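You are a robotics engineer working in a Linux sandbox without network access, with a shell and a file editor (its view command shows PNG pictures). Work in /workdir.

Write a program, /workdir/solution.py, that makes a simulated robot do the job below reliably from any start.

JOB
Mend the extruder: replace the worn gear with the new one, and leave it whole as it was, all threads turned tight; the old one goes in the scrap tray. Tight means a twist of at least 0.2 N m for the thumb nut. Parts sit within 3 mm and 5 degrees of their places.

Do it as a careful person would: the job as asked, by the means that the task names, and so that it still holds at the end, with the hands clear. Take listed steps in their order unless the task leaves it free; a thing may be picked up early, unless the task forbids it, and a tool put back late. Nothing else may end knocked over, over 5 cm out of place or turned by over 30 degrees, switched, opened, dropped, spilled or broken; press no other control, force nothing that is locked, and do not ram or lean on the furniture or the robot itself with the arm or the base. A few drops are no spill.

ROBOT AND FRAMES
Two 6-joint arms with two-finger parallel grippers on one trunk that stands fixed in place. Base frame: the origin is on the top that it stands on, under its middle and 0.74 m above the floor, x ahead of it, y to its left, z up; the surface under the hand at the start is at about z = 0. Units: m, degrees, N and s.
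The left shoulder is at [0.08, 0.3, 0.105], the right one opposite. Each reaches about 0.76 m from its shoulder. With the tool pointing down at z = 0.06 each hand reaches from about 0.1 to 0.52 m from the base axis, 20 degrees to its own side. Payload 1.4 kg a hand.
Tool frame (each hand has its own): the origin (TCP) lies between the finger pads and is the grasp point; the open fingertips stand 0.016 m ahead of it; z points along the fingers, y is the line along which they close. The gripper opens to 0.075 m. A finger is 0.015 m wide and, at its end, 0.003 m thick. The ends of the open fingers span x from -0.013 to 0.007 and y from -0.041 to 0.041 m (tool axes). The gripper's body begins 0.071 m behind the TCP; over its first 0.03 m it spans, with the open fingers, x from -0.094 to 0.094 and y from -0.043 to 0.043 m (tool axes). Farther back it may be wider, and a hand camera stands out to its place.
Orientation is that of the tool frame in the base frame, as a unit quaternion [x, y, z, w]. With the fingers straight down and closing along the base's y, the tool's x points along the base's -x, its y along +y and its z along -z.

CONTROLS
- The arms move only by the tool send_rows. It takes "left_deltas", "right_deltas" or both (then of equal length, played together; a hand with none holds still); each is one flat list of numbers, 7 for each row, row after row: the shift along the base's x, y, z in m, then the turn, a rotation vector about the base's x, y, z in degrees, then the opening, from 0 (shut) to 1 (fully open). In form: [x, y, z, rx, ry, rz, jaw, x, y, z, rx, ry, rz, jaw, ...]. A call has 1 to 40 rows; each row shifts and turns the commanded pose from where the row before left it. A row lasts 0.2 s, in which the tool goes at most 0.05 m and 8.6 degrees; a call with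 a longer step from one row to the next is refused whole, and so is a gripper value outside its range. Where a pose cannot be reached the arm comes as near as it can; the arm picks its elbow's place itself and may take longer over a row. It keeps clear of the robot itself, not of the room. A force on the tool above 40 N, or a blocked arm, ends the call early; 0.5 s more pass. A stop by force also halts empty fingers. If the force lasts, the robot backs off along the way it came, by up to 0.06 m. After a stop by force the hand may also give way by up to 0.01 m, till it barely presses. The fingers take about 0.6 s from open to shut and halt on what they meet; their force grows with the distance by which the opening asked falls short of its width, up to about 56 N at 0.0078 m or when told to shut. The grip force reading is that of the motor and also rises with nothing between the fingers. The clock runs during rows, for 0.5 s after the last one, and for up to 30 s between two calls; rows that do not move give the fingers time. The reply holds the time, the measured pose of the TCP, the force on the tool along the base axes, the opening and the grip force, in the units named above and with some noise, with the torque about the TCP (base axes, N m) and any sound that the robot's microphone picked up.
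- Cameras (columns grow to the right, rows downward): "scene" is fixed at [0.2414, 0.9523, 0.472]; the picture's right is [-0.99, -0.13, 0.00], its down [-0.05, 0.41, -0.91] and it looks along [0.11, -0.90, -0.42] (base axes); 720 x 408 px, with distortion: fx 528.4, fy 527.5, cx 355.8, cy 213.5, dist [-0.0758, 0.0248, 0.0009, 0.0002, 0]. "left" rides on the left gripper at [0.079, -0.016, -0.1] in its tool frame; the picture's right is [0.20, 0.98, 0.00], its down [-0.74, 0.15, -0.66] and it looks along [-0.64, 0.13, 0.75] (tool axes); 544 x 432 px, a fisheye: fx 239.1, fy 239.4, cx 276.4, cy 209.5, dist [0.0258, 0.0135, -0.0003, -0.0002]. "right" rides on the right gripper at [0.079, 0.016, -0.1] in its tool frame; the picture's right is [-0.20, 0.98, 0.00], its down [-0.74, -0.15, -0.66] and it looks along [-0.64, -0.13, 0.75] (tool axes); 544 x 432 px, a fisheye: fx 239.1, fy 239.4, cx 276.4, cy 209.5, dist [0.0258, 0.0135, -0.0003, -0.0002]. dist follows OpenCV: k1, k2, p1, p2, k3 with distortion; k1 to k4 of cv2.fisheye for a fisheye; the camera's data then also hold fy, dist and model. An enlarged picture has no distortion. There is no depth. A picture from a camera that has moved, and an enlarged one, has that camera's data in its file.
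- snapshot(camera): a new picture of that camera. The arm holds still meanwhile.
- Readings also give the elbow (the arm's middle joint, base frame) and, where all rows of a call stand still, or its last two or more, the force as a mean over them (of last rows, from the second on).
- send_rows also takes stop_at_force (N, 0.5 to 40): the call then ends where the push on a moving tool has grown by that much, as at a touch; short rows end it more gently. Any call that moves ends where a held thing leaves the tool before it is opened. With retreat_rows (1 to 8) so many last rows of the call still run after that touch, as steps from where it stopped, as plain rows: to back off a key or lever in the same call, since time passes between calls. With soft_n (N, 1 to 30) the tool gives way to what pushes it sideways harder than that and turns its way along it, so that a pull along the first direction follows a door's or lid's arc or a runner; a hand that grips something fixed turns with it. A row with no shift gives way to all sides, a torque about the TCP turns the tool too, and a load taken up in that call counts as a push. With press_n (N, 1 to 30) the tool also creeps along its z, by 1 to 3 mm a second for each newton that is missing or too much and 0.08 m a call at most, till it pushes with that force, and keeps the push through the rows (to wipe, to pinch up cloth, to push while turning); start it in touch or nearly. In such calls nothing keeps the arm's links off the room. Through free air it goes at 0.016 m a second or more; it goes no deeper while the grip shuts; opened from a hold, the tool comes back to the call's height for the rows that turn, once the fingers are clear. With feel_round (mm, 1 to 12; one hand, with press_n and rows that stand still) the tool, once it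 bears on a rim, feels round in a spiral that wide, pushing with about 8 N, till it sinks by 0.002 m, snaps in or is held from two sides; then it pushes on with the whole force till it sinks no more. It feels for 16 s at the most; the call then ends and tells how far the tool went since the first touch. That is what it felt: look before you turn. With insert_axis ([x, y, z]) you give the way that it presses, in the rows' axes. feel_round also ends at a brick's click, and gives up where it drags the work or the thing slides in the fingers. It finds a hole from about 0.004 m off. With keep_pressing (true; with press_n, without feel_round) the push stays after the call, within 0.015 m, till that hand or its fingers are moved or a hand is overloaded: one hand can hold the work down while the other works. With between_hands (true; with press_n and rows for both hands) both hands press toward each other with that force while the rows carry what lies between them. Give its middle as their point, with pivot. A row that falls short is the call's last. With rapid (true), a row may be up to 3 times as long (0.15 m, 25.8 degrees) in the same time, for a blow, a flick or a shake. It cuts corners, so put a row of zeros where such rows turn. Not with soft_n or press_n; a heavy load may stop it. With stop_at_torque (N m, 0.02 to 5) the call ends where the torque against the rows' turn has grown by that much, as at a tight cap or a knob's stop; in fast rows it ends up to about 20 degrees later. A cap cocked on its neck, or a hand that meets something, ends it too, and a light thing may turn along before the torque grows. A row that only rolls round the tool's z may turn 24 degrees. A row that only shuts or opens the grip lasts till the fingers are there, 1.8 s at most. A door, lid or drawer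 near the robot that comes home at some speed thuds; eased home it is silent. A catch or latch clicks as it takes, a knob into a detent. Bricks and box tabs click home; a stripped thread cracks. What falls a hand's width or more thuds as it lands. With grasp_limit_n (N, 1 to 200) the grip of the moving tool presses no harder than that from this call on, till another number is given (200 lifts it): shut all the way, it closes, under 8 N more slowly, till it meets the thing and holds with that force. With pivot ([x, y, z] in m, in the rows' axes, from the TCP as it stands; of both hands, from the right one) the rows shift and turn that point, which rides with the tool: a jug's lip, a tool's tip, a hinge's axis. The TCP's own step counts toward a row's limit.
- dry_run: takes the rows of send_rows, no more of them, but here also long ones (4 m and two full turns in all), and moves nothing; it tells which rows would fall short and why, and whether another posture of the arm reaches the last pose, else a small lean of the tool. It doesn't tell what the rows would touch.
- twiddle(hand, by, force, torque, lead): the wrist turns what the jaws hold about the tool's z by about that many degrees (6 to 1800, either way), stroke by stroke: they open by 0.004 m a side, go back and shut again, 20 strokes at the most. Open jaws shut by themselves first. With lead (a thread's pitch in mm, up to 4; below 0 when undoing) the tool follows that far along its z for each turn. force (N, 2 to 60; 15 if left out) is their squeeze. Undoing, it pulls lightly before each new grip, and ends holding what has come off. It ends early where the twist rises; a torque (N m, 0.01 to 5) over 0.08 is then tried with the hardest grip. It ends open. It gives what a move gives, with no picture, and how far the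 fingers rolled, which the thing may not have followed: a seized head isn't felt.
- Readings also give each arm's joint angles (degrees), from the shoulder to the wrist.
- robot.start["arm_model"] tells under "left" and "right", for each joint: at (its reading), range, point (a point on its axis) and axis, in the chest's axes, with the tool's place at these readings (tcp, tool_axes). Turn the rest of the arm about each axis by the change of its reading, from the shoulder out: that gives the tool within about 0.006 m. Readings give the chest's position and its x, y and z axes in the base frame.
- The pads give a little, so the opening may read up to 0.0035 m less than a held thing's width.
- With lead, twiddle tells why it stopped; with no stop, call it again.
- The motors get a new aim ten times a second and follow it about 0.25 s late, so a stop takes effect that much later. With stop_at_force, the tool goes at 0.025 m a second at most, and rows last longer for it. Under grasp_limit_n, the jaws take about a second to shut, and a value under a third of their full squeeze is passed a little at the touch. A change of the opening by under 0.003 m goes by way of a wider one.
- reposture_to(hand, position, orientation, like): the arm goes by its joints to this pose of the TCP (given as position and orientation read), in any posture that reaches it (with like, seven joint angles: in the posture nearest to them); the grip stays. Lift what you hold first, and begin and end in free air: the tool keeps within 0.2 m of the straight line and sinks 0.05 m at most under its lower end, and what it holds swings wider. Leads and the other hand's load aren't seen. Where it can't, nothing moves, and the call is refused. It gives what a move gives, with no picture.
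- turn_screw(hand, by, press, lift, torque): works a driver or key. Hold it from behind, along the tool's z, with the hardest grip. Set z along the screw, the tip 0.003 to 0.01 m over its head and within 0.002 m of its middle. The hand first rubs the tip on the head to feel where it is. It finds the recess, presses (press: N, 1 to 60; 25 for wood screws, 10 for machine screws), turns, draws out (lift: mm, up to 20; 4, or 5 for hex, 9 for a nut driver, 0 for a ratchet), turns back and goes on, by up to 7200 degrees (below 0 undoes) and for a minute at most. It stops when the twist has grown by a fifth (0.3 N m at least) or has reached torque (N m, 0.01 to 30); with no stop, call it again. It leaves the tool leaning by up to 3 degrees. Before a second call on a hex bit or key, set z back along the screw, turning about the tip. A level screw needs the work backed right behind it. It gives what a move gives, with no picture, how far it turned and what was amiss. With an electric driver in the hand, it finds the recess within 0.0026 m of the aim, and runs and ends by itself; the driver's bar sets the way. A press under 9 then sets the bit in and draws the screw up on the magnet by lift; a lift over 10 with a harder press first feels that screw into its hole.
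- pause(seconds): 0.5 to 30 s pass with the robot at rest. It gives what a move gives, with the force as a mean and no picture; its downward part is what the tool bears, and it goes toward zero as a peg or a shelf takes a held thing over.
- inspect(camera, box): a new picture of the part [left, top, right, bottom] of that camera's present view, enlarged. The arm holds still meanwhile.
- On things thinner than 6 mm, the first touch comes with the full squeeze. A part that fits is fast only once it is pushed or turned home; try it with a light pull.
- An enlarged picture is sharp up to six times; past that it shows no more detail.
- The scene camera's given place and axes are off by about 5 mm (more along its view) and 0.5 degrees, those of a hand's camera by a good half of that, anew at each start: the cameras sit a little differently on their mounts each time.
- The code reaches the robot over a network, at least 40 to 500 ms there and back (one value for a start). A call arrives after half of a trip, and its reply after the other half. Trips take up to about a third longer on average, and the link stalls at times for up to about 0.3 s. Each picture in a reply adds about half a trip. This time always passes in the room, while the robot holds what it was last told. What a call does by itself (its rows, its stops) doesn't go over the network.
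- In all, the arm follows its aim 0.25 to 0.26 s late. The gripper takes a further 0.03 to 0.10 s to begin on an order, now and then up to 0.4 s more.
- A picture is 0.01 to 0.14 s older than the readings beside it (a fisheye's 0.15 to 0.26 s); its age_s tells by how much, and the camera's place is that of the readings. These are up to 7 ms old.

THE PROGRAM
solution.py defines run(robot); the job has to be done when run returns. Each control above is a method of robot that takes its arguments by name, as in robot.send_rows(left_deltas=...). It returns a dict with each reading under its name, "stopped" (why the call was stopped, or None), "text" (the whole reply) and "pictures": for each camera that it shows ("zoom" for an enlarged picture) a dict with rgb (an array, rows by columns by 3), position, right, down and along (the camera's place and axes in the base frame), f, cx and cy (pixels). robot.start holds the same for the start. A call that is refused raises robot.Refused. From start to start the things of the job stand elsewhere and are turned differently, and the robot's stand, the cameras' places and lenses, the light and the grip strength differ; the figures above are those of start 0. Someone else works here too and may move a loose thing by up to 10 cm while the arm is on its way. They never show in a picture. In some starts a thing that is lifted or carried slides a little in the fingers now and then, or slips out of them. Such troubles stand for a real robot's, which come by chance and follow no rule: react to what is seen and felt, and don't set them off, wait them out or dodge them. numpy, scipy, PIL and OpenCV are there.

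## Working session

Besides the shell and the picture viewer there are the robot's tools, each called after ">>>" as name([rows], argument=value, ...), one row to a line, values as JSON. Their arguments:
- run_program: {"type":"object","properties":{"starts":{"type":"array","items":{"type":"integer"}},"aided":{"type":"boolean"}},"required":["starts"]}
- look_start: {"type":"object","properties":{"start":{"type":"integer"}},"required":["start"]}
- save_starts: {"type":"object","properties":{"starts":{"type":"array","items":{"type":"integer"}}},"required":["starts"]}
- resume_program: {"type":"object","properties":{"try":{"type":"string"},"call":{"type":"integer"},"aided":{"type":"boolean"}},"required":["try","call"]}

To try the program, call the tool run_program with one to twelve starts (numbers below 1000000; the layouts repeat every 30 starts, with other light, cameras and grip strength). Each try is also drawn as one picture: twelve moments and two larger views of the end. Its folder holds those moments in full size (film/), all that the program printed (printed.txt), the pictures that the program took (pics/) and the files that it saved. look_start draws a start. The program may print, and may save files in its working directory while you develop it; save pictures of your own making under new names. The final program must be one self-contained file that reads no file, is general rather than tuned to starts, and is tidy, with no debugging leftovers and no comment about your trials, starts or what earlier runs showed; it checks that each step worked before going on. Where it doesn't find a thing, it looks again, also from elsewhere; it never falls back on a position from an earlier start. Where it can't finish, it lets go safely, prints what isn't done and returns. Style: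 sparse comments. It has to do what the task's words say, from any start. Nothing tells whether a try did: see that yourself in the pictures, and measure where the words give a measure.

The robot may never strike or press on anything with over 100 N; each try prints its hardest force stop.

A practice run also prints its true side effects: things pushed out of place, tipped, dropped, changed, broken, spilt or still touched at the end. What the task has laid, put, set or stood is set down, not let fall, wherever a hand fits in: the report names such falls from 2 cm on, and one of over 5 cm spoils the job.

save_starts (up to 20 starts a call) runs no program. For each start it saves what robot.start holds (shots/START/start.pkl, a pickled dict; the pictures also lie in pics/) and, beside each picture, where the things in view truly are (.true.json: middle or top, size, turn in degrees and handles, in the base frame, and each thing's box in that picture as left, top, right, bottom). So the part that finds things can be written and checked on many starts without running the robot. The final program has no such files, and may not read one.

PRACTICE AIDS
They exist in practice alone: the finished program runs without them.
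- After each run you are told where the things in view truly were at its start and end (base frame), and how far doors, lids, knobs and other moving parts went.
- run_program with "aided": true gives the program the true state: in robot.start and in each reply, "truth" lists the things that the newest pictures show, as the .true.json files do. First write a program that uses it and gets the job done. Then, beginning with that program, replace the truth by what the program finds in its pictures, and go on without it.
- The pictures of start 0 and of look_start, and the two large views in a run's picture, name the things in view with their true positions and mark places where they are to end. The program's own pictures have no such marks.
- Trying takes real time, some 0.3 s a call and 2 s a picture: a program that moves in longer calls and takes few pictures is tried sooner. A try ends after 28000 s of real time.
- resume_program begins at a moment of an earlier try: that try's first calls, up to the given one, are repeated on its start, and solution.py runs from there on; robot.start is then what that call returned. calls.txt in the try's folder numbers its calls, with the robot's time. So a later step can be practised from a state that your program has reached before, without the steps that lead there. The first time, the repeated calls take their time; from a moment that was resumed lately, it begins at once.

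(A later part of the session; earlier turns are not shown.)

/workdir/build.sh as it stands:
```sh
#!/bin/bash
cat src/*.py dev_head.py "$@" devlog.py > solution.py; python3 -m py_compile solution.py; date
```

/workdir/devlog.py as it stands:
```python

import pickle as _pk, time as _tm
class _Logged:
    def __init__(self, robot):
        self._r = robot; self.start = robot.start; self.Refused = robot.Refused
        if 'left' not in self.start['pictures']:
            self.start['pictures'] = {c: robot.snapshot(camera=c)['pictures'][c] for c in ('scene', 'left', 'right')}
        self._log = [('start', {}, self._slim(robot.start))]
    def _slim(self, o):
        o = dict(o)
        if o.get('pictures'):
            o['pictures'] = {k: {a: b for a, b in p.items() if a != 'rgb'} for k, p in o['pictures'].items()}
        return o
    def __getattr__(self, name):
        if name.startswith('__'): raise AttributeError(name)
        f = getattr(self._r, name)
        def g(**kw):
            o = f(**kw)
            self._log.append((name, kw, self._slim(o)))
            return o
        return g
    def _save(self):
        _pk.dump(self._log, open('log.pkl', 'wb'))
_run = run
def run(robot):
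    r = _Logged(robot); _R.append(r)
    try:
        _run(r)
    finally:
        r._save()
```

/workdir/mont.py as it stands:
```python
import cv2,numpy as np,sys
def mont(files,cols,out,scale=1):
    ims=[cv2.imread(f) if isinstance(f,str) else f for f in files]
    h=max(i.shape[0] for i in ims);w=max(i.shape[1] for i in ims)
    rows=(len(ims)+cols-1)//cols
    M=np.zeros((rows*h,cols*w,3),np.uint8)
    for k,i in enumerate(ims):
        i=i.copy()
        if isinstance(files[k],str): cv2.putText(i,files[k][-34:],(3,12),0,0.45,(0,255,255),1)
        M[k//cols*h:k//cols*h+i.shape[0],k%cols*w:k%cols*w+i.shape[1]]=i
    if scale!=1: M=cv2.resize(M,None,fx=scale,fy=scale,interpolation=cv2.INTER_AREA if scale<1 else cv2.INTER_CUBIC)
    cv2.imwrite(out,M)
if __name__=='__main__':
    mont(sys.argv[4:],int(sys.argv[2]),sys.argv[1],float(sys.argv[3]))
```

View /workdir/v/a.jpg

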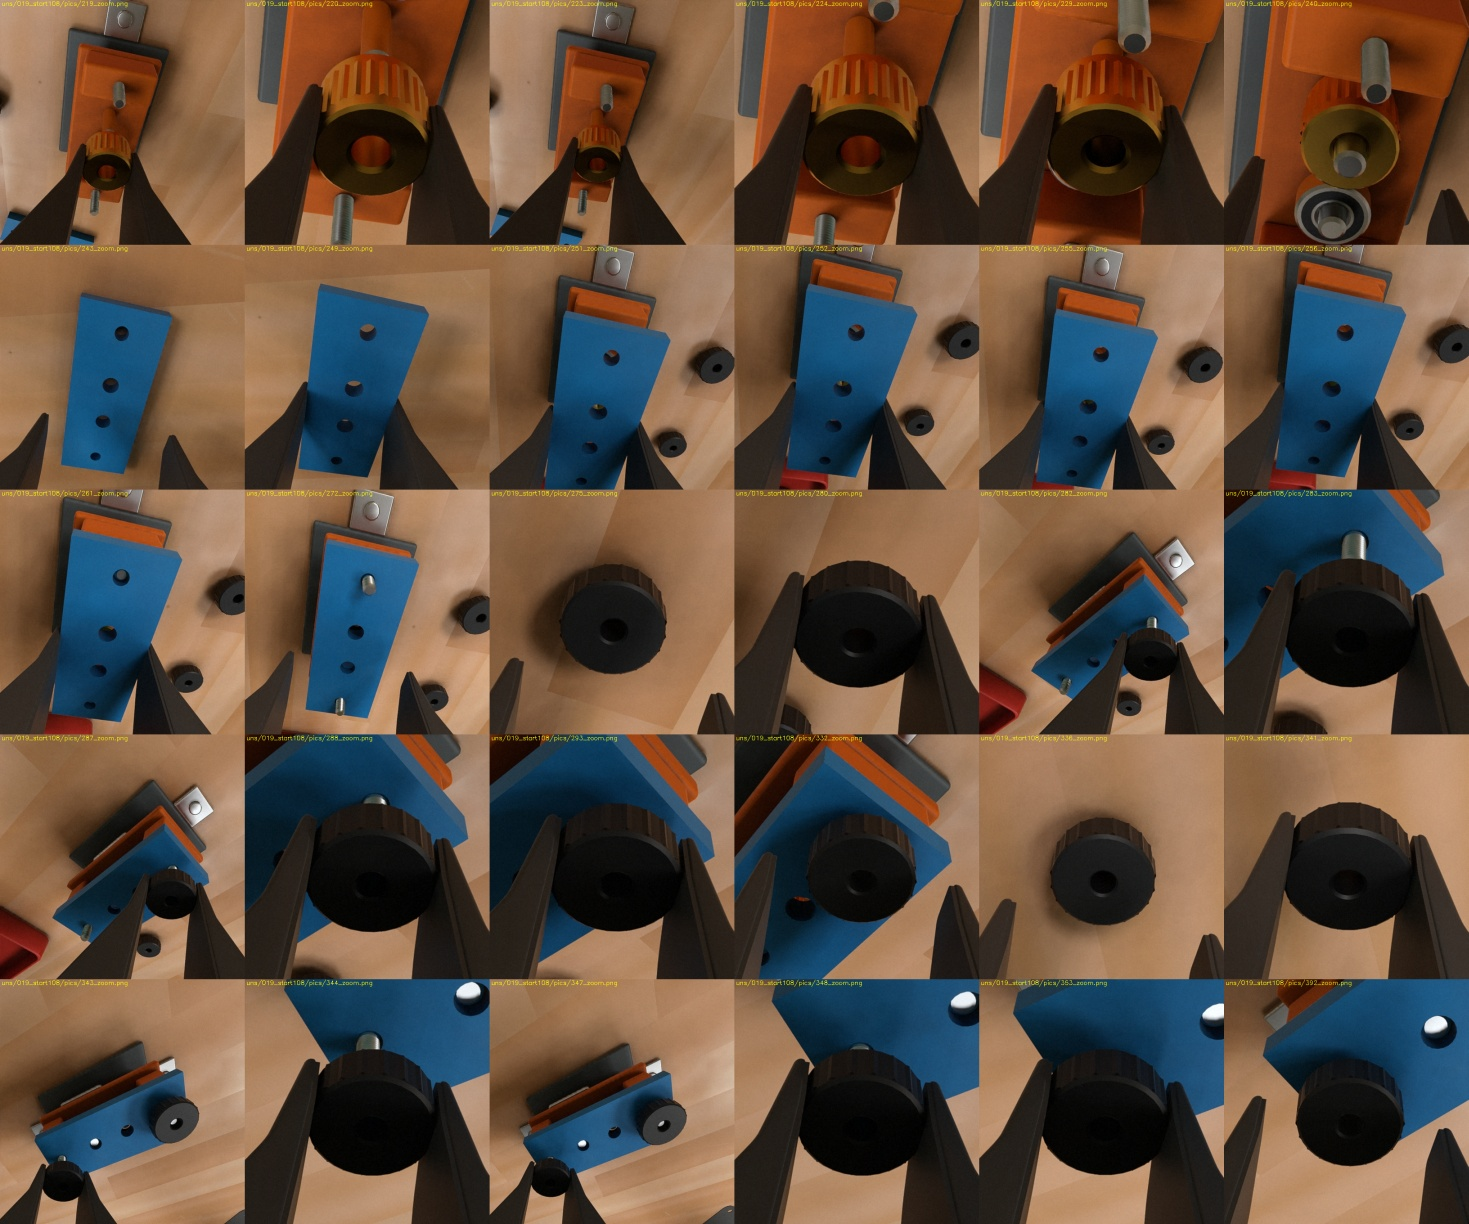

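>>> run_program(starts=[302,333,366,397,428,460,491,523,554,585,616,649])

```text
start 302: the program ran to its end; ended at 791 s after 354 calls; force stops 0; side effects: none; picture: runs/020_start302/film.png
truly, at the start (base frame, m): idler bearing middle [0.273, 0.061, 0.049], turned -135.0 degrees; new gear middle [0.177, 0.179, 0.011], turned -135.0 degrees; extruder cover middle [0.283, 0.071, 0.066], turned -135.0 degrees; thumb nut middle [0.311, 0.099, 0.079], turned -135.0 degrees; thumb nut middle [0.255, 0.042, 0.079], turned -135.0 degrees; worn gear middle [0.291, 0.079, 0.049], turned -135.0 degrees; scrap tray top [0.375, 0.033, 0.004], turned -118.0 degrees; filament reel middle [0.219, -0.502, 0.033], turned -135.0 degrees; leaflet middle [0.546, -0.058, 0.133], turned -136.0 degrees; scrap tray middle [0.375, 0.033, 0.015], turned -118.0 degrees
truly, at the end (base frame, m): idler bearing middle [0.273, 0.061, 0.049], turned -135.0 degrees; new gear middle [0.291, 0.079, 0.049], turned 119.0 degrees; extruder cover middle [0.283, 0.07, 0.066], turned -135.0 degrees; thumb nut middle [0.311, 0.099, 0.079], turned 47.0 degrees; thumb nut middle [0.255, 0.042, 0.079], turned 43.0 degrees; worn gear middle [0.375, 0.035, 0.015], turned -120.0 degrees; scrap tray top [0.376, 0.033, 0.004], turned -118.0 degrees; filament reel middle [0.219, -0.502, 0.033], turned -135.0 degrees; leaflet middle [0.546, -0.058, 0.133], turned -136.0 degrees; scrap tray middle [0.376, 0.033, 0.015], turned -118.0 degrees
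The extruder is mended.

start 333: the program ran to its end; ended at 818 s after 358 calls; force stops 0; side effects: none; picture: runs/020_start333/film.png
truly, at the start (base frame, m): idler bearing middle [0.344, 0.132, 0.049], turned -135.0 degrees; new gear middle [0.424, 0.227, 0.011], turned 143.0 degrees; extruder cover middle [0.354, 0.141, 0.066], turned -135.0 degrees; thumb nut middle [0.382, 0.17, 0.079], turned -135.0 degrees; thumb nut middle [0.325, 0.113, 0.079], turned -135.0 degrees; worn gear middle [0.362, 0.15, 0.049], turned -135.0 degrees; scrap tray top [0.53, 0.276, 0.004], turned -135.0 degrees; scrap tray middle [0.53, 0.276, 0.015], turned -135.0 degrees; filament reel middle [0.29, -0.431, 0.033], turned -135.0 degrees; leaflet middle [0.636, 0.017, 0.133], turned -134.0 degrees
truly, at the end (base frame, m): idler bearing middle [0.344, 0.132, 0.049], turned -135.0 degrees; new gear middle [0.362, 0.15, 0.049], turned -23.0 degrees; extruder cover middle [0.354, 0.142, 0.066], turned -135.0 degrees; thumb nut middle [0.382, 0.17, 0.079], turned 43.0 degrees; thumb nut middle [0.325, 0.113, 0.079], turned 47.0 degrees; worn gear middle [0.533, 0.276, 0.015], turned 180.0 degrees; scrap tray top [0.531, 0.276, 0.004], turned -135.0 degrees; scrap tray middle [0.531, 0.276, 0.015], turned -135.0 degrees; filament reel middle [0.29, -0.431, 0.033], turned -135.0 degrees; leaflet middle [0.636, 0.017, 0.133], turned -134.0 degrees
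The extruder is mended.

start 366: the program ran to its end; ended at 855 s after 352 calls; force stops 0; side effects: none; picture: runs/020_start366/film.png
truly, at the start (base frame, m): new gear middle [0.133, 0.009, 0.011], turned 132.0 degrees; extruder cover middle [0.283, 0.071, 0.066], turned -135.0 degrees; thumb nut middle [0.311, 0.099, 0.079], turned -135.0 degrees; thumb nut middle [0.255, 0.042, 0.079], turned -135.0 degrees; worn gear middle [0.291, 0.079, 0.049], turned -135.0 degrees; scrap tray top [0.388, 0.144, 0.004], turned 101.0 degrees; scrap tray middle [0.388, 0.144, 0.015], turned 101.0 degrees; filament reel middle [0.219, -0.502, 0.033], turned -135.0 degrees; leaflet middle [0.608, -0.105, 0.133], turned -142.0 degrees
truly, at the end (base frame, m): new gear middle [0.291, 0.079, 0.049], turned 72.0 degrees; extruder cover middle [0.282, 0.071, 0.066], turned -135.0 degrees; thumb nut middle [0.311, 0.099, 0.079], turned -99.0 degrees; thumb nut middle [0.255, 0.042, 0.079], turned -104.0 degrees; worn gear middle [0.389, 0.141, 0.015], turned -75.0 degrees; scrap tray top [0.388, 0.144, 0.004], turned 101.0 degrees; scrap tray middle [0.388, 0.144, 0.015], turned 101.0 degrees; filament reel middle [0.219, -0.502, 0.033], turned -135.0 degrees; leaflet middle [0.608, -0.105, 0.133], turned -142.0 degrees
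The extruder is mended.

start 397: the program ran to its end; ended at 889 s after 361 calls; force stops 0; side effects: none; picture: runs/020_start397/film.png
truly, at the start (base frame, m): idler bearing middle [0.344, 0.132, 0.049], turned -135.0 degrees; new gear middle [0.293, -0.038, 0.011], turned -149.0 degrees; extruder cover middle [0.354, 0.141, 0.066], turned -135.0 degrees; thumb nut middle [0.382, 0.17, 0.079], turned -135.0 degrees; thumb nut middle [0.325, 0.113, 0.079], turned -135.0 degrees; worn gear middle [0.362, 0.15, 0.049], turned -135.0 degrees; scrap tray top [0.53, 0.276, 0.004], turned -135.0 degrees; scrap tray middle [0.53, 0.276, 0.015], turned -135.0 degrees; filament reel middle [0.29, -0.431, 0.033], turned -135.0 degrees; leaflet middle [0.573, -0.059, 0.133], turned -139.0 degrees
truly, at the end (base frame, m): idler bearing middle [0.344, 0.132, 0.049], turned -135.0 degrees; new gear middle [0.362, 0.15, 0.049], turned -149.0 degrees; extruder cover middle [0.354, 0.141, 0.066], turned -135.0 degrees; thumb nut middle [0.382, 0.17, 0.079], turned 22.0 degrees; thumb nut middle [0.325, 0.113, 0.079], turned 48.0 degrees; worn gear middle [0.534, 0.275, 0.015], turned 165.0 degrees; scrap tray top [0.531, 0.276, 0.004], turned -135.0 degrees; scrap tray middle [0.531, 0.276, 0.015], turned -135.0 degrees; filament reel middle [0.29, -0.431, 0.033], turned -135.0 degrees; leaflet middle [0.573, -0.059, 0.133], turned -139.0 degrees
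The extruder is mended.

start 428: the program ran to its end; ended at 840 s after 360 calls; force stops 0; side effects: none; picture: runs/020_start428/film.png
truly, at the start (base frame, m): idler bearing middle [0.25, 0.286, 0.049], turned -90.0 degrees; new gear middle [0.342, 0.137, 0.011], turned 104.0 degrees; extruder cover middle [0.25, 0.3, 0.066], turned -90.0 degrees; thumb nut middle [0.25, 0.34, 0.079], turned -90.0 degrees; thumb nut middle [0.25, 0.26, 0.079], turned -90.0 degrees; scrap tray top [0.211, 0.419, 0.004], turned -145.0 degrees; leaflet middle [0.585, 0.4, 0.133], turned -82.0 degrees; scrap tray middle [0.211, 0.419, 0.015], turned -145.0 degrees; filament reel middle [0.61, -0.15, 0.033], turned -90.0 degrees
truly, at the end (base frame, m): new gear middle [0.25, 0.312, 0.049], turned 31.0 degrees; extruder cover middle [0.249, 0.299, 0.066], turned -90.0 degrees; thumb nut middle [0.25, 0.34, 0.079], turned 88.0 degrees; thumb nut middle [0.25, 0.26, 0.079], turned 84.0 degrees; worn gear middle [0.211, 0.419, 0.015], turned 30.0 degrees; scrap tray top [0.211, 0.419, 0.004], turned -145.0 degrees; leaflet middle [0.585, 0.4, 0.133], turned -82.0 degrees; scrap tray middle [0.211, 0.419, 0.015], turned -145.0 degrees; filament reel middle [0.61, -0.15, 0.033], turned -90.0 degrees
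The extruder is mended.

start 460: the program ran to its end; ended at 777 s after 356 calls; force stops 0; side effects: none; picture: runs/020_start460/film.png
truly, at the start (base frame, m): new gear middle [0.237, -0.208, 0.011], turned -164.0 degrees; extruder cover middle [0.424, -0.212, 0.066], turned -45.0 degrees; thumb nut middle [0.396, -0.184, 0.079], turned -45.0 degrees; thumb nut middle [0.453, -0.24, 0.079], turned -45.0 degrees; worn gear middle [0.416, -0.204, 0.049], turned -45.0 degrees; scrap tray top [0.29, -0.035, 0.004], turned -45.0 degrees; filament reel middle [0.361, 0.361, 0.033], turned -45.0 degrees; leaflet middle [0.532, 0.038, 0.133], turned -38.0 degrees; scrap tray middle [0.29, -0.035, 0.015], turned -45.0 degrees; small spool middle [0.481, 0.354, 0.527], turned -45.0 degrees; small spool middle [0.361, 0.474, 0.527], turned -45.0 degrees
truly, at the end (base frame, m): new gear middle [0.416, -0.204, 0.049], turned 135.0 degrees; extruder cover middle [0.424, -0.213, 0.066], turned -45.0 degrees; thumb nut middle [0.396, -0.184, 0.079], turned 129.0 degrees; thumb nut middle [0.453, -0.24, 0.079], turned 130.0 degrees; worn gear middle [0.289, -0.033, 0.015], turned 135.0 degrees; scrap tray top [0.29, -0.035, 0.004], turned -45.0 degrees; filament reel middle [0.361, 0.361, 0.033], turned -45.0 degrees; leaflet middle [0.532, 0.038, 0.133], turned -38.0 degrees; scrap tray middle [0.29, -0.035, 0.015], turned -45.0 degrees; small spool middle [0.481, 0.354, 0.527], turned -45.0 degrees; small spool middle [0.361, 0.474, 0.527], turned -45.0 degrees
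The extruder is mended.

start 491: the program ran to its end; ended at 972 s after 381 calls; force stops 0; side effects: none; picture: runs/020_start491/film.png
truly, at the start (base frame, m): new gear middle [0.277, 0.08, 0.011], turned 106.0 degrees; extruder cover middle [0.318, 0.177, 0.066], turned -135.0 degrees; thumb nut middle [0.346, 0.205, 0.079], turned -135.0 degrees; thumb nut middle [0.29, 0.148, 0.079], turned -135.0 degrees; scrap tray top [0.495, 0.311, 0.004], turned -135.0 degrees; filament reel middle [0.255, -0.396, 0.033], turned -135.0 degrees; scrap tray middle [0.495, 0.311, 0.015], turned -135.0 degrees; leaflet middle [0.616, 0.005, 0.133], turned -134.0 degrees
truly, at the end (base frame, m): idler bearing middle [0.308, 0.167, 0.049], turned -135.0 degrees; new gear middle [0.327, 0.185, 0.049], turned 12.0 degrees; extruder cover middle [0.318, 0.176, 0.066], turned -135.0 degrees; thumb nut middle [0.346, 0.205, 0.079], turned 50.0 degrees; thumb nut middle [0.29, 0.148, 0.079], turned 100.0 degrees; worn gear middle [0.495, 0.312, 0.015], turned 30.0 degrees; scrap tray top [0.495, 0.311, 0.004], turned -135.0 degrees; filament reel middle [0.255, -0.396, 0.033], turned -135.0 degrees; scrap tray middle [0.495, 0.311, 0.015], turned -135.0 degrees; leaflet middle [0.616, 0.005, 0.133], turned -134.0 degrees
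Trying again: the arm was stopped (stopped in row 10 (left hand): the held thing left the tool; the commanded pose is now the measured one).
Trying again: the first thumb nut is not where it was.
The extruder is mended.

start 523: the program ran to its end; ended at 826 s after 340 calls; force stops 0; side effects: none; picture: runs/020_start523/film.png
truly, at the start (base frame, m): idler bearing middle [0.273, 0.061, 0.049], turned -135.0 degrees; new gear middle [0.274, 0.17, 0.011], turned -16.0 degrees; extruder cover middle [0.283, 0.071, 0.066], turned -135.0 degrees; thumb nut middle [0.311, 0.099, 0.079], turned -135.0 degrees; thumb nut middle [0.255, 0.042, 0.079], turned -135.0 degrees; worn gear middle [0.291, 0.079, 0.049], turned -135.0 degrees; scrap tray top [0.46, 0.205, 0.004], turned -135.0 degrees; scrap tray middle [0.46, 0.205, 0.015], turned -135.0 degrees; leaflet middle [0.491, -0.155, 0.133], turned -117.0 degrees; filament reel middle [0.219, -0.502, 0.033], turned -135.0 degrees
truly, at the end (base frame, m): idler bearing middle [0.273, 0.061, 0.049], turned -135.0 degrees; new gear middle [0.291, 0.079, 0.049], turned -166.0 degrees; extruder cover middle [0.282, 0.071, 0.066], turned -135.0 degrees; thumb nut middle [0.311, 0.099, 0.079], turned 50.0 degrees; thumb nut middle [0.255, 0.042, 0.079], turned 42.0 degrees; worn gear middle [0.459, 0.206, 0.015], turned 45.0 degrees; scrap tray top [0.46, 0.205, 0.004], turned -135.0 degrees; scrap tray middle [0.46, 0.205, 0.015], turned -135.0 degrees; leaflet middle [0.491, -0.155, 0.133], turned -117.0 degrees; filament reel middle [0.219, -0.502, 0.033], turned -135.0 degrees
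Trying again: the arm was stopped (stopped in row 26 (left hand): the held thing left the tool; the commanded pose is now the measured one).
The extruder is mended.

start 554: the program ran to its end; ended at 852 s after 396 calls; force stops 0; side effects: none; picture: runs/020_start554/film.png
truly, at the start (base frame, m): new gear middle [0.24, 0.116, 0.011], turned -137.0 degrees; extruder cover middle [0.389, 0.177, 0.066], turned -135.0 degrees; thumb nut middle [0.417, 0.205, 0.079], turned -135.0 degrees; thumb nut middle [0.361, 0.148, 0.079], turned -135.0 degrees; worn gear middle [0.397, 0.185, 0.049], turned -135.0 degrees; scrap tray top [0.566, 0.311, 0.004], turned -135.0 degrees; filament reel middle [0.325, -0.396, 0.033], turned -135.0 degrees; scrap tray middle [0.566, 0.311, 0.015], turned -135.0 degrees; leaflet middle [0.576, -0.054, 0.133], turned -151.0 degrees
truly, at the end (base frame, m): idler bearing middle [0.379, 0.167, 0.049], turned -135.0 degrees; new gear middle [0.398, 0.185, 0.049], turned 134.0 degrees; extruder cover middle [0.389, 0.176, 0.066], turned -135.0 degrees; thumb nut middle [0.417, 0.205, 0.079], turned 51.0 degrees; thumb nut middle [0.361, 0.148, 0.079], turned 44.0 degrees; worn gear middle [0.568, 0.31, 0.015], turned 165.0 degrees; scrap tray top [0.566, 0.311, 0.004], turned -135.0 degrees; filament reel middle [0.325, -0.396, 0.033], turned -135.0 degrees; scrap tray middle [0.566, 0.311, 0.015], turned -135.0 degrees; leaflet middle [0.576, -0.054, 0.133], turned -151.0 degrees
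Trying again: the cover has left the fingers.
Trying again: the arm was stopped (stopped in row 12 (left hand): the held thing left the tool; the commanded pose is now the measured one).
Trying again: the cover is not where it was.
The extruder is mended.

start 585: the program ran to its end; ended at 797 s after 358 calls; force stops 0; side effects: none; picture: runs/020_start585/film.png
truly, at the start (base frame, m): new gear middle [0.276, 0.012, 0.011], turned -88.0 degrees; extruder cover middle [0.354, 0.141, 0.066], turned -135.0 degrees; thumb nut middle [0.382, 0.17, 0.079], turned -135.0 degrees; thumb nut middle [0.325, 0.113, 0.079], turned -135.0 degrees; worn gear middle [0.362, 0.15, 0.049], turned -135.0 degrees; scrap tray top [0.53, 0.276, 0.004], turned -135.0 degrees; scrap tray middle [0.53, 0.276, 0.015], turned -135.0 degrees; filament reel middle [0.29, -0.431, 0.033], turned -135.0 degrees; leaflet middle [0.537, -0.044, 0.133], turned -138.0 degrees
truly, at the end (base frame, m): new gear middle [0.362, 0.15, 0.049], turned -178.0 degrees; extruder cover middle [0.354, 0.141, 0.066], turned -135.0 degrees; thumb nut middle [0.382, 0.17, 0.079], turned 34.0 degrees; thumb nut middle [0.325, 0.113, 0.079], turned 41.0 degrees; worn gear middle [0.531, 0.274, 0.015], turned 45.0 degrees; scrap tray top [0.53, 0.276, 0.004], turned -135.0 degrees; scrap tray middle [0.53, 0.276, 0.015], turned -135.0 degrees; filament reel middle [0.29, -0.431, 0.033], turned -135.0 degrees; leaflet middle [0.537, -0.044, 0.133], turned -138.0 degrees
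The extruder is mended.

start 616: the program ran to its end; ended at 926 s after 397 calls; force stops 0; side effects: none; picture: runs/020_start616/film.png
truly, at the start (base frame, m): new gear middle [0.319, -0.281, 0.011], turned 125.0 degrees; extruder cover middle [0.424, -0.212, 0.066], turned -45.0 degrees; thumb nut middle [0.396, -0.184, 0.079], turned -45.0 degrees; thumb nut middle [0.453, -0.24, 0.079], turned -45.0 degrees; worn gear middle [0.416, -0.204, 0.049], turned -45.0 degrees; scrap tray top [0.29, -0.035, 0.004], turned -45.0 degrees; filament reel middle [0.361, 0.361, 0.033], turned -45.0 degrees; scrap tray middle [0.29, -0.035, 0.015], turned -45.0 degrees; leaflet middle [0.682, -0.078, 0.133], turned -55.0 degrees; small spool middle [0.481, 0.354, 0.527], turned -45.0 degrees
truly, at the end (base frame, m): new gear middle [0.416, -0.204, 0.049], turned 100.0 degrees; extruder cover middle [0.424, -0.213, 0.066], turned -45.0 degrees; thumb nut middle [0.396, -0.184, 0.079], turned 133.0 degrees; thumb nut middle [0.453, -0.24, 0.079], turned 132.0 degrees; worn gear middle [0.291, -0.034, 0.015], turned 135.0 degrees; scrap tray top [0.29, -0.035, 0.004], turned -45.0 degrees; filament reel middle [0.361, 0.361, 0.033], turned -45.0 degrees; scrap tray middle [0.29, -0.035, 0.015], turned -45.0 degrees; leaflet middle [0.682, -0.078, 0.133], turned -55.0 degrees; small spool middle [0.481, 0.354, 0.527], turned -45.0 degrees
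Trying again: the arm was stopped (stopped in row 13 (right hand): the held thing left the tool; the commanded pose is now the measured one).
The extruder is mended.

start 649: the program ran to its end; ended at 796 s after 358 calls; force stops 0; side effects: none; picture: runs/020_start649/film.png
truly, at the start (base frame, m): new gear middle [0.172, -0.044, 0.011], turned -73.0 degrees; extruder cover middle [0.283, -0.071, 0.066], turned -45.0 degrees; thumb nut middle [0.255, -0.042, 0.079], turned -45.0 degrees; thumb nut middle [0.311, -0.099, 0.079], turned -45.0 degrees; worn gear middle [0.274, -0.062, 0.049], turned -45.0 degrees; scrap tray top [0.382, -0.016, 0.004], turned -78.0 degrees; filament reel middle [0.219, 0.502, 0.033], turned -45.0 degrees; scrap tray middle [0.382, -0.016, 0.015], turned -78.0 degrees; leaflet middle [0.535, 0.139, 0.133], turned -41.0 degrees; small spool middle [0.339, 0.495, 0.527], turned -45.0 degrees
truly, at the end (base frame, m): new gear middle [0.274, -0.062, 0.049], turned -180.0 degrees; extruder cover middle [0.283, -0.071, 0.066], turned -45.0 degrees; thumb nut middle [0.255, -0.042, 0.079], turned 130.0 degrees; thumb nut middle [0.311, -0.099, 0.079], turned 137.0 degrees; worn gear middle [0.382, -0.015, 0.015], turned 105.0 degrees; scrap tray top [0.382, -0.016, 0.004], turned -78.0 degrees; filament reel middle [0.219, 0.502, 0.033], turned -45.0 degrees; scrap tray middle [0.382, -0.016, 0.015], turned -78.0 degrees; leaflet middle [0.535, 0.139, 0.133], turned -41.0 degrees; small spool middle [0.339, 0.495, 0.527], turned -45.0 degrees
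Trying again: the new gear is not where it was.
The extruder is mended.
```

```bash
cd /workdir; ls runs/020_start554; grep -v "send_rows$\|inspect$\|snapshot$" runs/020_start554/calls.txt | head; python3 mont.py v/a.jpg 8 0.33 $(ls runs/020_start554/pics/*.png | sort -t/ -k4 -n | grep -v scene | sed -n '22,61p');  python3 mont.py v/b.jpg 8 0.33 $(ls runs/020_start523/pics/*.png | sort -t/ -k4 -n | grep -v scene | sed -n '24,39p')
```

```text
calls.txt
film
film.png
pics
printed.txt
solution.py
```

View /workdir/v/a.jpg

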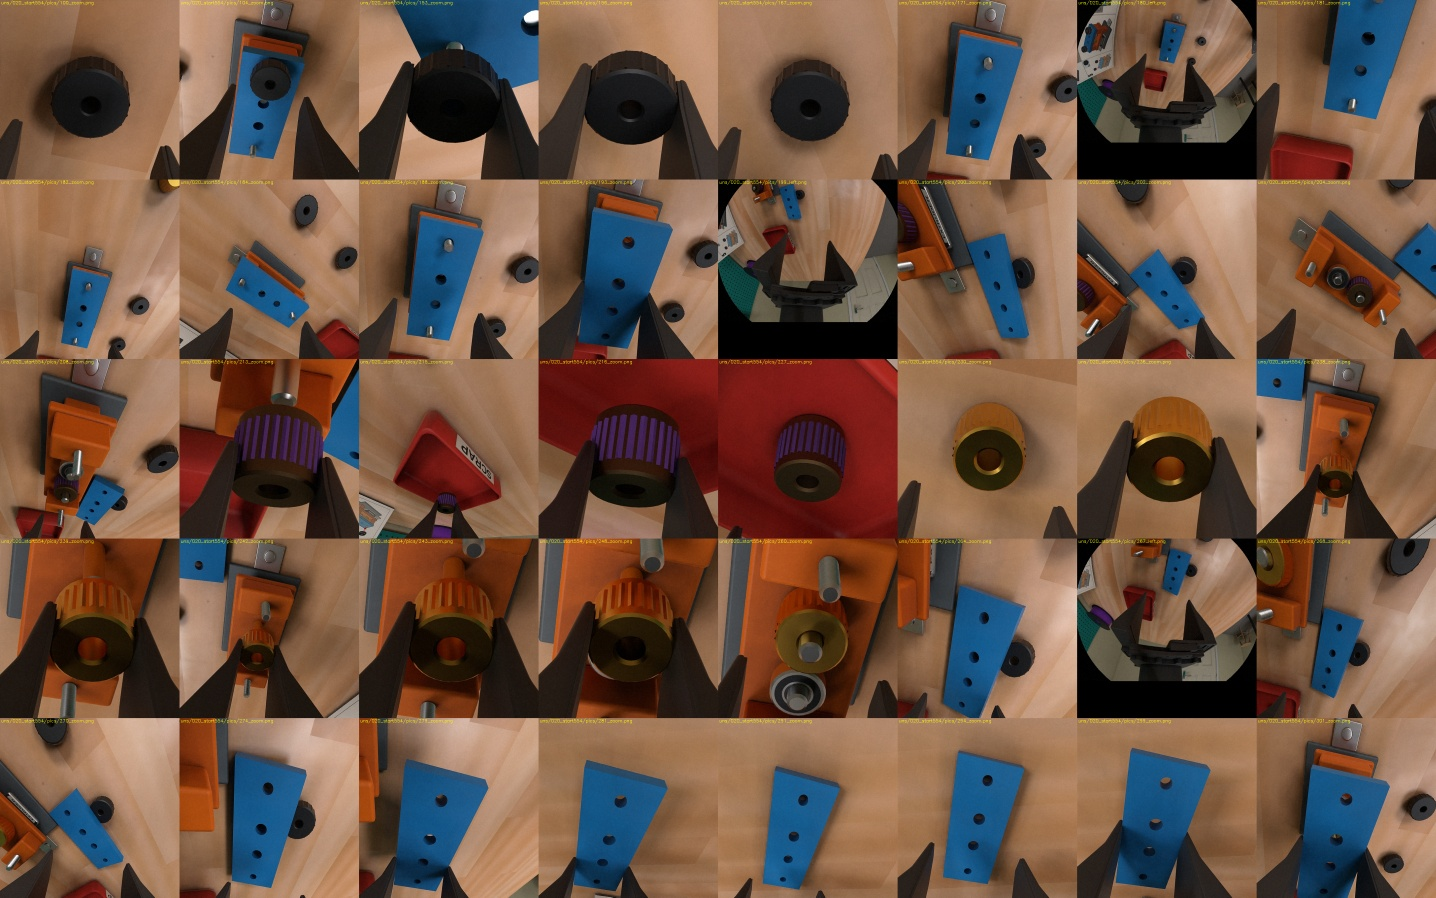

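View /workdir/v/b.jpg

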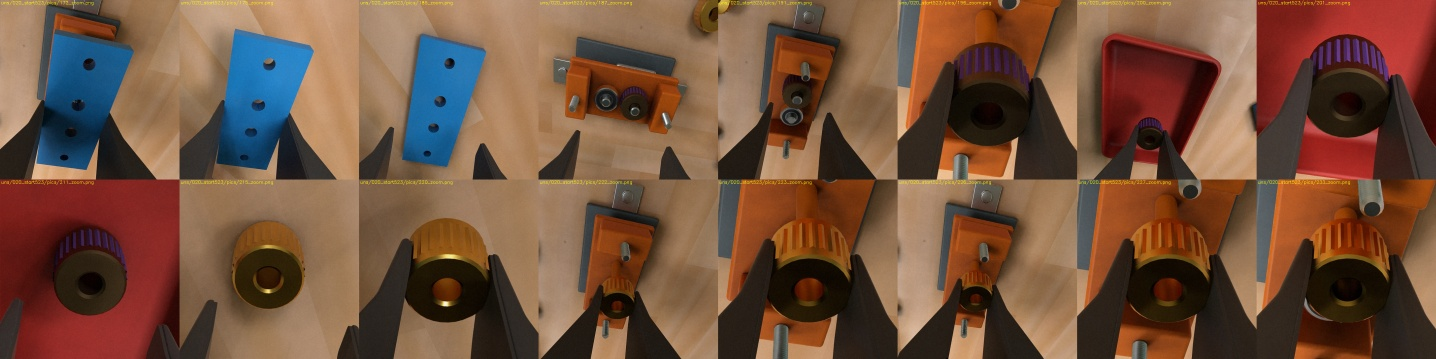

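```bash
cd /workdir && ./build.sh; cat st.py
```

```text
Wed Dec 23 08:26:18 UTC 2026
import sys,re,glob,numpy as np,collections
E=collections.defaultdict(list)
for d in sorted(glob.glob(f'runs/{sys.argv[1]}_*'),key=lambda d:int(d.split('start')[1])):
    t=open(d+'/dev.txt').read()
    q=lambda p:np.array([float(x) for x in re.findall(p,t)] or [np.nan])
    lk,h,w=q(r'\] look (\S+)'),q(r'held \D+ (0\.\d+|1\.00) '),q(r'way \d+ \d+ (\S+)')
    print(d[5:],f'look {lk.min():.2f}/{np.median(lk):.2f} held {h.min():.2f}/{np.median(h):.2f} way {w.min():.3f}','poor',t.count('poor look'),'wig',t.count('wiggled'),'stops',t.count('stopped:'),'trouble',t.count('TROUBLE'),'thread',np.round(q(r'thread starts (\S+)')*1000,1),'side',np.round(q(r'side \S+ (\S+)'),2),'|',open(d+'/printed.txt').read().strip().split('\n')[-1][:30])
    for n,a,b,c in re.findall(r'examine (\D+) (\S+) (\d+) tone (\S+)',t): E[n.replace('first ','').replace('second ','')].append((float(a),int(b),float(c)))
for n,v in E.items():
    v=np.array(v);g=v[v[:,0]>.6];print(n,len(g),'q',np.sort(g[:,0])[:4],'n',np.sort(g[:,1])[:4],'tone',np.sort(g[:,2])[:4],'| rejected',np.sort(v[v[:,0]<=.6,0])[-4:])
```

>>> run_program(starts=[554,491,616,523,102], aided=true)

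```text
start 554: the program ran to its end; ended at 772 s after 354 calls; force stops 0; side effects: none; picture: runs/021_start554/film.png
truly, at the start (base frame, m): new gear middle [0.24, 0.116, 0.011], turned -137.0 degrees; extruder cover middle [0.389, 0.177, 0.066], turned -135.0 degrees; thumb nut middle [0.417, 0.205, 0.079], turned -135.0 degrees; thumb nut middle [0.361, 0.148, 0.079], turned -135.0 degrees; worn gear middle [0.397, 0.185, 0.049], turned -135.0 degrees; scrap tray top [0.566, 0.311, 0.004], turned -135.0 degrees; filament reel middle [0.325, -0.396, 0.033], turned -135.0 degrees; scrap tray middle [0.566, 0.311, 0.015], turned -135.0 degrees; leaflet middle [0.576, -0.054, 0.133], turned -151.0 degrees
truly, at the end (base frame, m): extruder cover middle [0.389, 0.177, 0.066], turned -135.0 degrees; thumb nut middle [0.417, 0.205, 0.079], turned 45.0 degrees; thumb nut middle [0.361, 0.148, 0.079], turned 43.0 degrees; worn gear middle [0.569, 0.311, 0.015], turned 180.0 degrees; scrap tray top [0.566, 0.311, 0.004], turned -135.0 degrees; filament reel middle [0.325, -0.396, 0.033], turned -135.0 degrees; scrap tray middle [0.566, 0.311, 0.015], turned -135.0 degrees; leaflet middle [0.576, -0.054, 0.133], turned -151.0 degrees
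The extruder is mended.

start 491: the program ran to its end; ended at 943 s after 366 calls; force stops 0; side effects: none; picture: runs/021_start491/film.png
truly, at the start (base frame, m): new gear middle [0.277, 0.08, 0.011], turned 106.0 degrees; extruder cover middle [0.318, 0.177, 0.066], turned -135.0 degrees; thumb nut middle [0.346, 0.205, 0.079], turned -135.0 degrees; thumb nut middle [0.29, 0.148, 0.079], turned -135.0 degrees; scrap tray top [0.495, 0.311, 0.004], turned -135.0 degrees; filament reel middle [0.255, -0.396, 0.033], turned -135.0 degrees; scrap tray middle [0.495, 0.311, 0.015], turned -135.0 degrees; leaflet middle [0.616, 0.005, 0.133], turned -134.0 degrees
truly, at the end (base frame, m): idler bearing middle [0.308, 0.167, 0.049], turned -135.0 degrees; new gear middle [0.326, 0.185, 0.049], turned 6.0 degrees; extruder cover middle [0.318, 0.176, 0.066], turned -135.0 degrees; thumb nut middle [0.346, 0.205, 0.079], turned 36.0 degrees; thumb nut middle [0.29, 0.148, 0.079], turned 31.0 degrees; worn gear middle [0.495, 0.31, 0.015], turned -30.0 degrees; scrap tray top [0.495, 0.311, 0.004], turned -135.0 degrees; filament reel middle [0.255, -0.396, 0.033], turned -135.0 degrees; scrap tray middle [0.495, 0.311, 0.015], turned -135.0 degrees; leaflet middle [0.616, 0.005, 0.133], turned -134.0 degrees
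Trying again: the second thumb nut is not where it was.
The extruder is mended.

start 616: the program ran to its end; ended at 587 s after 222 calls; force stops 0; side effects: none; picture: runs/021_start616/film.png
truly, at the start (base frame, m): new gear middle [0.319, -0.281, 0.011], turned 125.0 degrees; extruder cover middle [0.424, -0.212, 0.066], turned -45.0 degrees; thumb nut middle [0.396, -0.184, 0.079], turned -45.0 degrees; thumb nut middle [0.453, -0.24, 0.079], turned -45.0 degrees; worn gear middle [0.416, -0.204, 0.049], turned -45.0 degrees; scrap tray top [0.29, -0.035, 0.004], turned -45.0 degrees; filament reel middle [0.361, 0.361, 0.033], turned -45.0 degrees; scrap tray middle [0.29, -0.035, 0.015], turned -45.0 degrees; leaflet middle [0.682, -0.078, 0.133], turned -55.0 degrees; small spool middle [0.481, 0.354, 0.527], turned -45.0 degrees
truly, at the end (base frame, m): idler bearing middle [0.434, -0.222, 0.049], turned -45.0 degrees; new gear middle [0.319, -0.281, 0.011], turned 125.0 degrees; extruder cover middle [0.266, -0.413, 0.005], turned -30.0 degrees; thumb nut middle [0.384, -0.392, 0.008], turned 25.0 degrees; thumb nut middle [0.388, -0.312, 0.008], turned -11.0 degrees; worn gear middle [0.336, -0.089, 0.012], turned 74.0 degrees; scrap tray top [0.28, -0.021, 0.004], turned -46.0 degrees; filament reel middle [0.361, 0.361, 0.033], turned -45.0 degrees; scrap tray middle [0.28, -0.021, 0.015], turned -46.0 degrees; leaflet middle [0.682, -0.078, 0.133], turned -55.0 degrees; small spool middle [0.481, 0.354, 0.527], turned -45.0 degrees
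Trying again: the arm was stopped (stopped in row 32 (right hand): the held thing left the tool; the commanded pose is now the measured one).
Trying again: there is no room to grasp the worn gear.
Trying again: there is no room to grasp the worn gear.
Trying again: there is no room to grasp the worn gear.
Trying again: there is no room to grasp the worn gear.
Trying again: there is no room to grasp the worn gear.
Trying again: there is no room to grasp the worn gear.
Giving up: there is no room to grasp the worn gear. Not done: put the worn gear in the scrap tray; fit the new gear; fit the cover; screw the first thumb nut on tight; screw the second thumb nut on tight.

start 523: the program ran to its end; ended at 819 s after 353 calls; force stops 0; side effects: none; picture: runs/021_start523/film.png
truly, at the start (base frame, m): idler bearing middle [0.273, 0.061, 0.049], turned -135.0 degrees; new gear middle [0.274, 0.17, 0.011], turned -16.0 degrees; extruder cover middle [0.283, 0.071, 0.066], turned -135.0 degrees; thumb nut middle [0.311, 0.099, 0.079], turned -135.0 degrees; thumb nut middle [0.255, 0.042, 0.079], turned -135.0 degrees; worn gear middle [0.291, 0.079, 0.049], turned -135.0 degrees; scrap tray top [0.46, 0.205, 0.004], turned -135.0 degrees; scrap tray middle [0.46, 0.205, 0.015], turned -135.0 degrees; leaflet middle [0.491, -0.155, 0.133], turned -117.0 degrees; filament reel middle [0.219, -0.502, 0.033], turned -135.0 degrees
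truly, at the end (base frame, m): idler bearing middle [0.273, 0.061, 0.049], turned -135.0 degrees; new gear middle [0.291, 0.079, 0.049], turned -167.0 degrees; extruder cover middle [0.283, 0.07, 0.066], turned -135.0 degrees; thumb nut middle [0.311, 0.099, 0.079], turned 44.0 degrees; thumb nut middle [0.255, 0.042, 0.079], turned 40.0 degrees; worn gear middle [0.462, 0.205, 0.015], turned 44.0 degrees; scrap tray top [0.46, 0.205, 0.004], turned -135.0 degrees; scrap tray middle [0.46, 0.205, 0.015], turned -135.0 degrees; leaflet middle [0.491, -0.155, 0.133], turned -117.0 degrees; filament reel middle [0.219, -0.502, 0.033], turned -135.0 degrees
The extruder is mended.

start 102: the program ran to its end; ended at 882 s after 360 calls; force stops 0; side effects: none; picture: runs/021_start102/film.png
truly, at the start (base frame, m): new gear middle [0.189, -0.19, 0.011], turned 77.0 degrees; extruder cover middle [0.283, 0.071, 0.066], turned -135.0 degrees; thumb nut middle [0.311, 0.099, 0.079], turned -135.0 degrees; thumb nut middle [0.255, 0.042, 0.079], turned -135.0 degrees; worn gear middle [0.291, 0.079, 0.049], turned -135.0 degrees; scrap tray top [0.46, 0.205, 0.004], turned -135.0 degrees; scrap tray middle [0.46, 0.205, 0.015], turned -135.0 degrees; filament reel middle [0.219, -0.502, 0.033], turned -135.0 degrees; leaflet middle [0.521, -0.129, 0.133], turned -116.0 degrees
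truly, at the end (base frame, m): idler bearing middle [0.273, 0.061, 0.049], turned -135.0 degrees; new gear middle [0.292, 0.079, 0.049], turned -165.0 degrees; extruder cover middle [0.284, 0.071, 0.066], turned -135.0 degrees; thumb nut middle [0.311, 0.099, 0.079], turned 53.0 degrees; thumb nut middle [0.255, 0.042, 0.079], turned 39.0 degrees; worn gear middle [0.462, 0.205, 0.015], turned 45.0 degrees; scrap tray top [0.46, 0.205, 0.004], turned -135.0 degrees; scrap tray middle [0.46, 0.205, 0.015], turned -135.0 degrees; filament reel middle [0.219, -0.502, 0.033], turned -135.0 degrees; leaflet middle [0.521, -0.129, 0.133], turned -116.0 degrees
Trying again: the cover is not where it was.
The extruder is mended.
```

```bash
cd /workdir; sed -n '/STATE 3/,$p' runs/021_start616/dev.txt | cut -c1-150 | head -42; ls runs/021_start616/f*.jpg | tail -18 | head -6;  python3 mont.py v/a.jpg 3 0.8 $(ls runs/021_start616/f*.jpg | tail -14 | head -2) $(ls runs/021_start616/pics/*_right.png | tail -1)
```

```text
[157] STATE 3
[157] way 0 20 0.030 of 0.020
[159] side 0.91005291005291 1.0031843040370496
[159] side 0.6766256590509666 0.6877567610488616
[159] plan worn gear tilt 0>0 lean 0>0 w 0.025 [ 0.  0. 13.] 2.37 2.01
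[160] way 0 9 0.018 of 0.018
[162] look 0.89 483
[162] learn [-0.18 -0.21 -0.52 0.02 0.04 -0.05] -> [0.01 -0.03 -0.21 0.01 0.04 -0.03] sd [0.20 0.14 0.27 0.14 0.19 0.13]
[163] steer [-0.23 -0.48 -0.36 0.07 0.18 -0.21] [4.  0.  1.6]
[165] gripped 0.0234 [0.37 -0.09 -0.10 0.25 -0.27 -0.25] [3.1 0.8 0.2]
[167] held worn gear 0.97 99 [0.04 0.20 0.14 0.29 0.18 -0.00]
[167] way 2 30 0.012 of 0.007
[168] stopped: stopped in row 32 (right hand): the held thing left the tool; the commanded pose is now the measured one
[168] TROUBLE the arm was stopped (stopped in row 32 (right hand): the held thing left the tool; the commanded pose is now the measured one)
[170] sighting worn gear [0.34, -0.088, 0.0] 0.63
[171] examine worn gear 0.90 97 tone 0.49 tilt 89 [337.9, -87.3, 12.7] 0.37/54/1 0.90/97/89
[171] way 0 5 0.036 of 0.020
[173] examine worn gear 0.87 125 tone 0.40 tilt 90 [337.1, -86.0, 13.0] 0.31/51/1 0.87/124/90 0.87/125/90
[173]   truth worn gear est-true [1.1 3.  1. ] tilt 89.6 90
[173] plan worn gear tilt 90>0 False
[173] plan worn gear tilt 90>0 False
[174] plan worn gear tilt 90>12 False
[174] plan worn gear tilt 90>28 False
[174] plan worn gear tilt 90>90 False
[174] plan worn gear tilt 90>12 False
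[174] plan worn gear tilt 90>28 False
[174] plan worn gear tilt 90>90 False
[174] TROUBLE there is no room to grasp the worn gear
[177] sighting worn gear [0.34, -0.088, 0.0] 0.63
[178] examine worn gear 0.88 130 tone 0.41 tilt 90 [336.7, -86.9, 13.1] 0.31/49/2 0.85/125/90
[178] way 0 7 0.037 of 0.020
[180] examine worn gear 0.95 105 tone 0.50 tilt 89 [336.7, -86.0, 13.5] 0.34/48/2 0.95/105/89 0.95/105/89
[180]   truth worn gear est-true [0.7 3.  1.5] tilt 89.4 90
[180] plan worn gear tilt 91>0 False
[180] plan worn gear tilt 91>0 False
[181] plan worn gear tilt 91>13 False
[181] plan worn gear tilt 91>29 False
[181] plan worn gear tilt 91>91 False
[181] plan worn gear tilt 91>13 False
[181] plan worn gear tilt 91>29 False
[181] plan worn gear tilt 91>91 False
[181] TROUBLE there is no room to grasp the worn gear
runs/021_start616/f024_167_held.jpg
runs/021_start616/f025_171_gear.jpg
runs/021_start616/f026_173_gear.jpg
runs/021_start616/f027_178_gear.jpg
runs/021_start616/f028_180_gear.jpg
runs/021_start616/f029_185_gear.jpg
```

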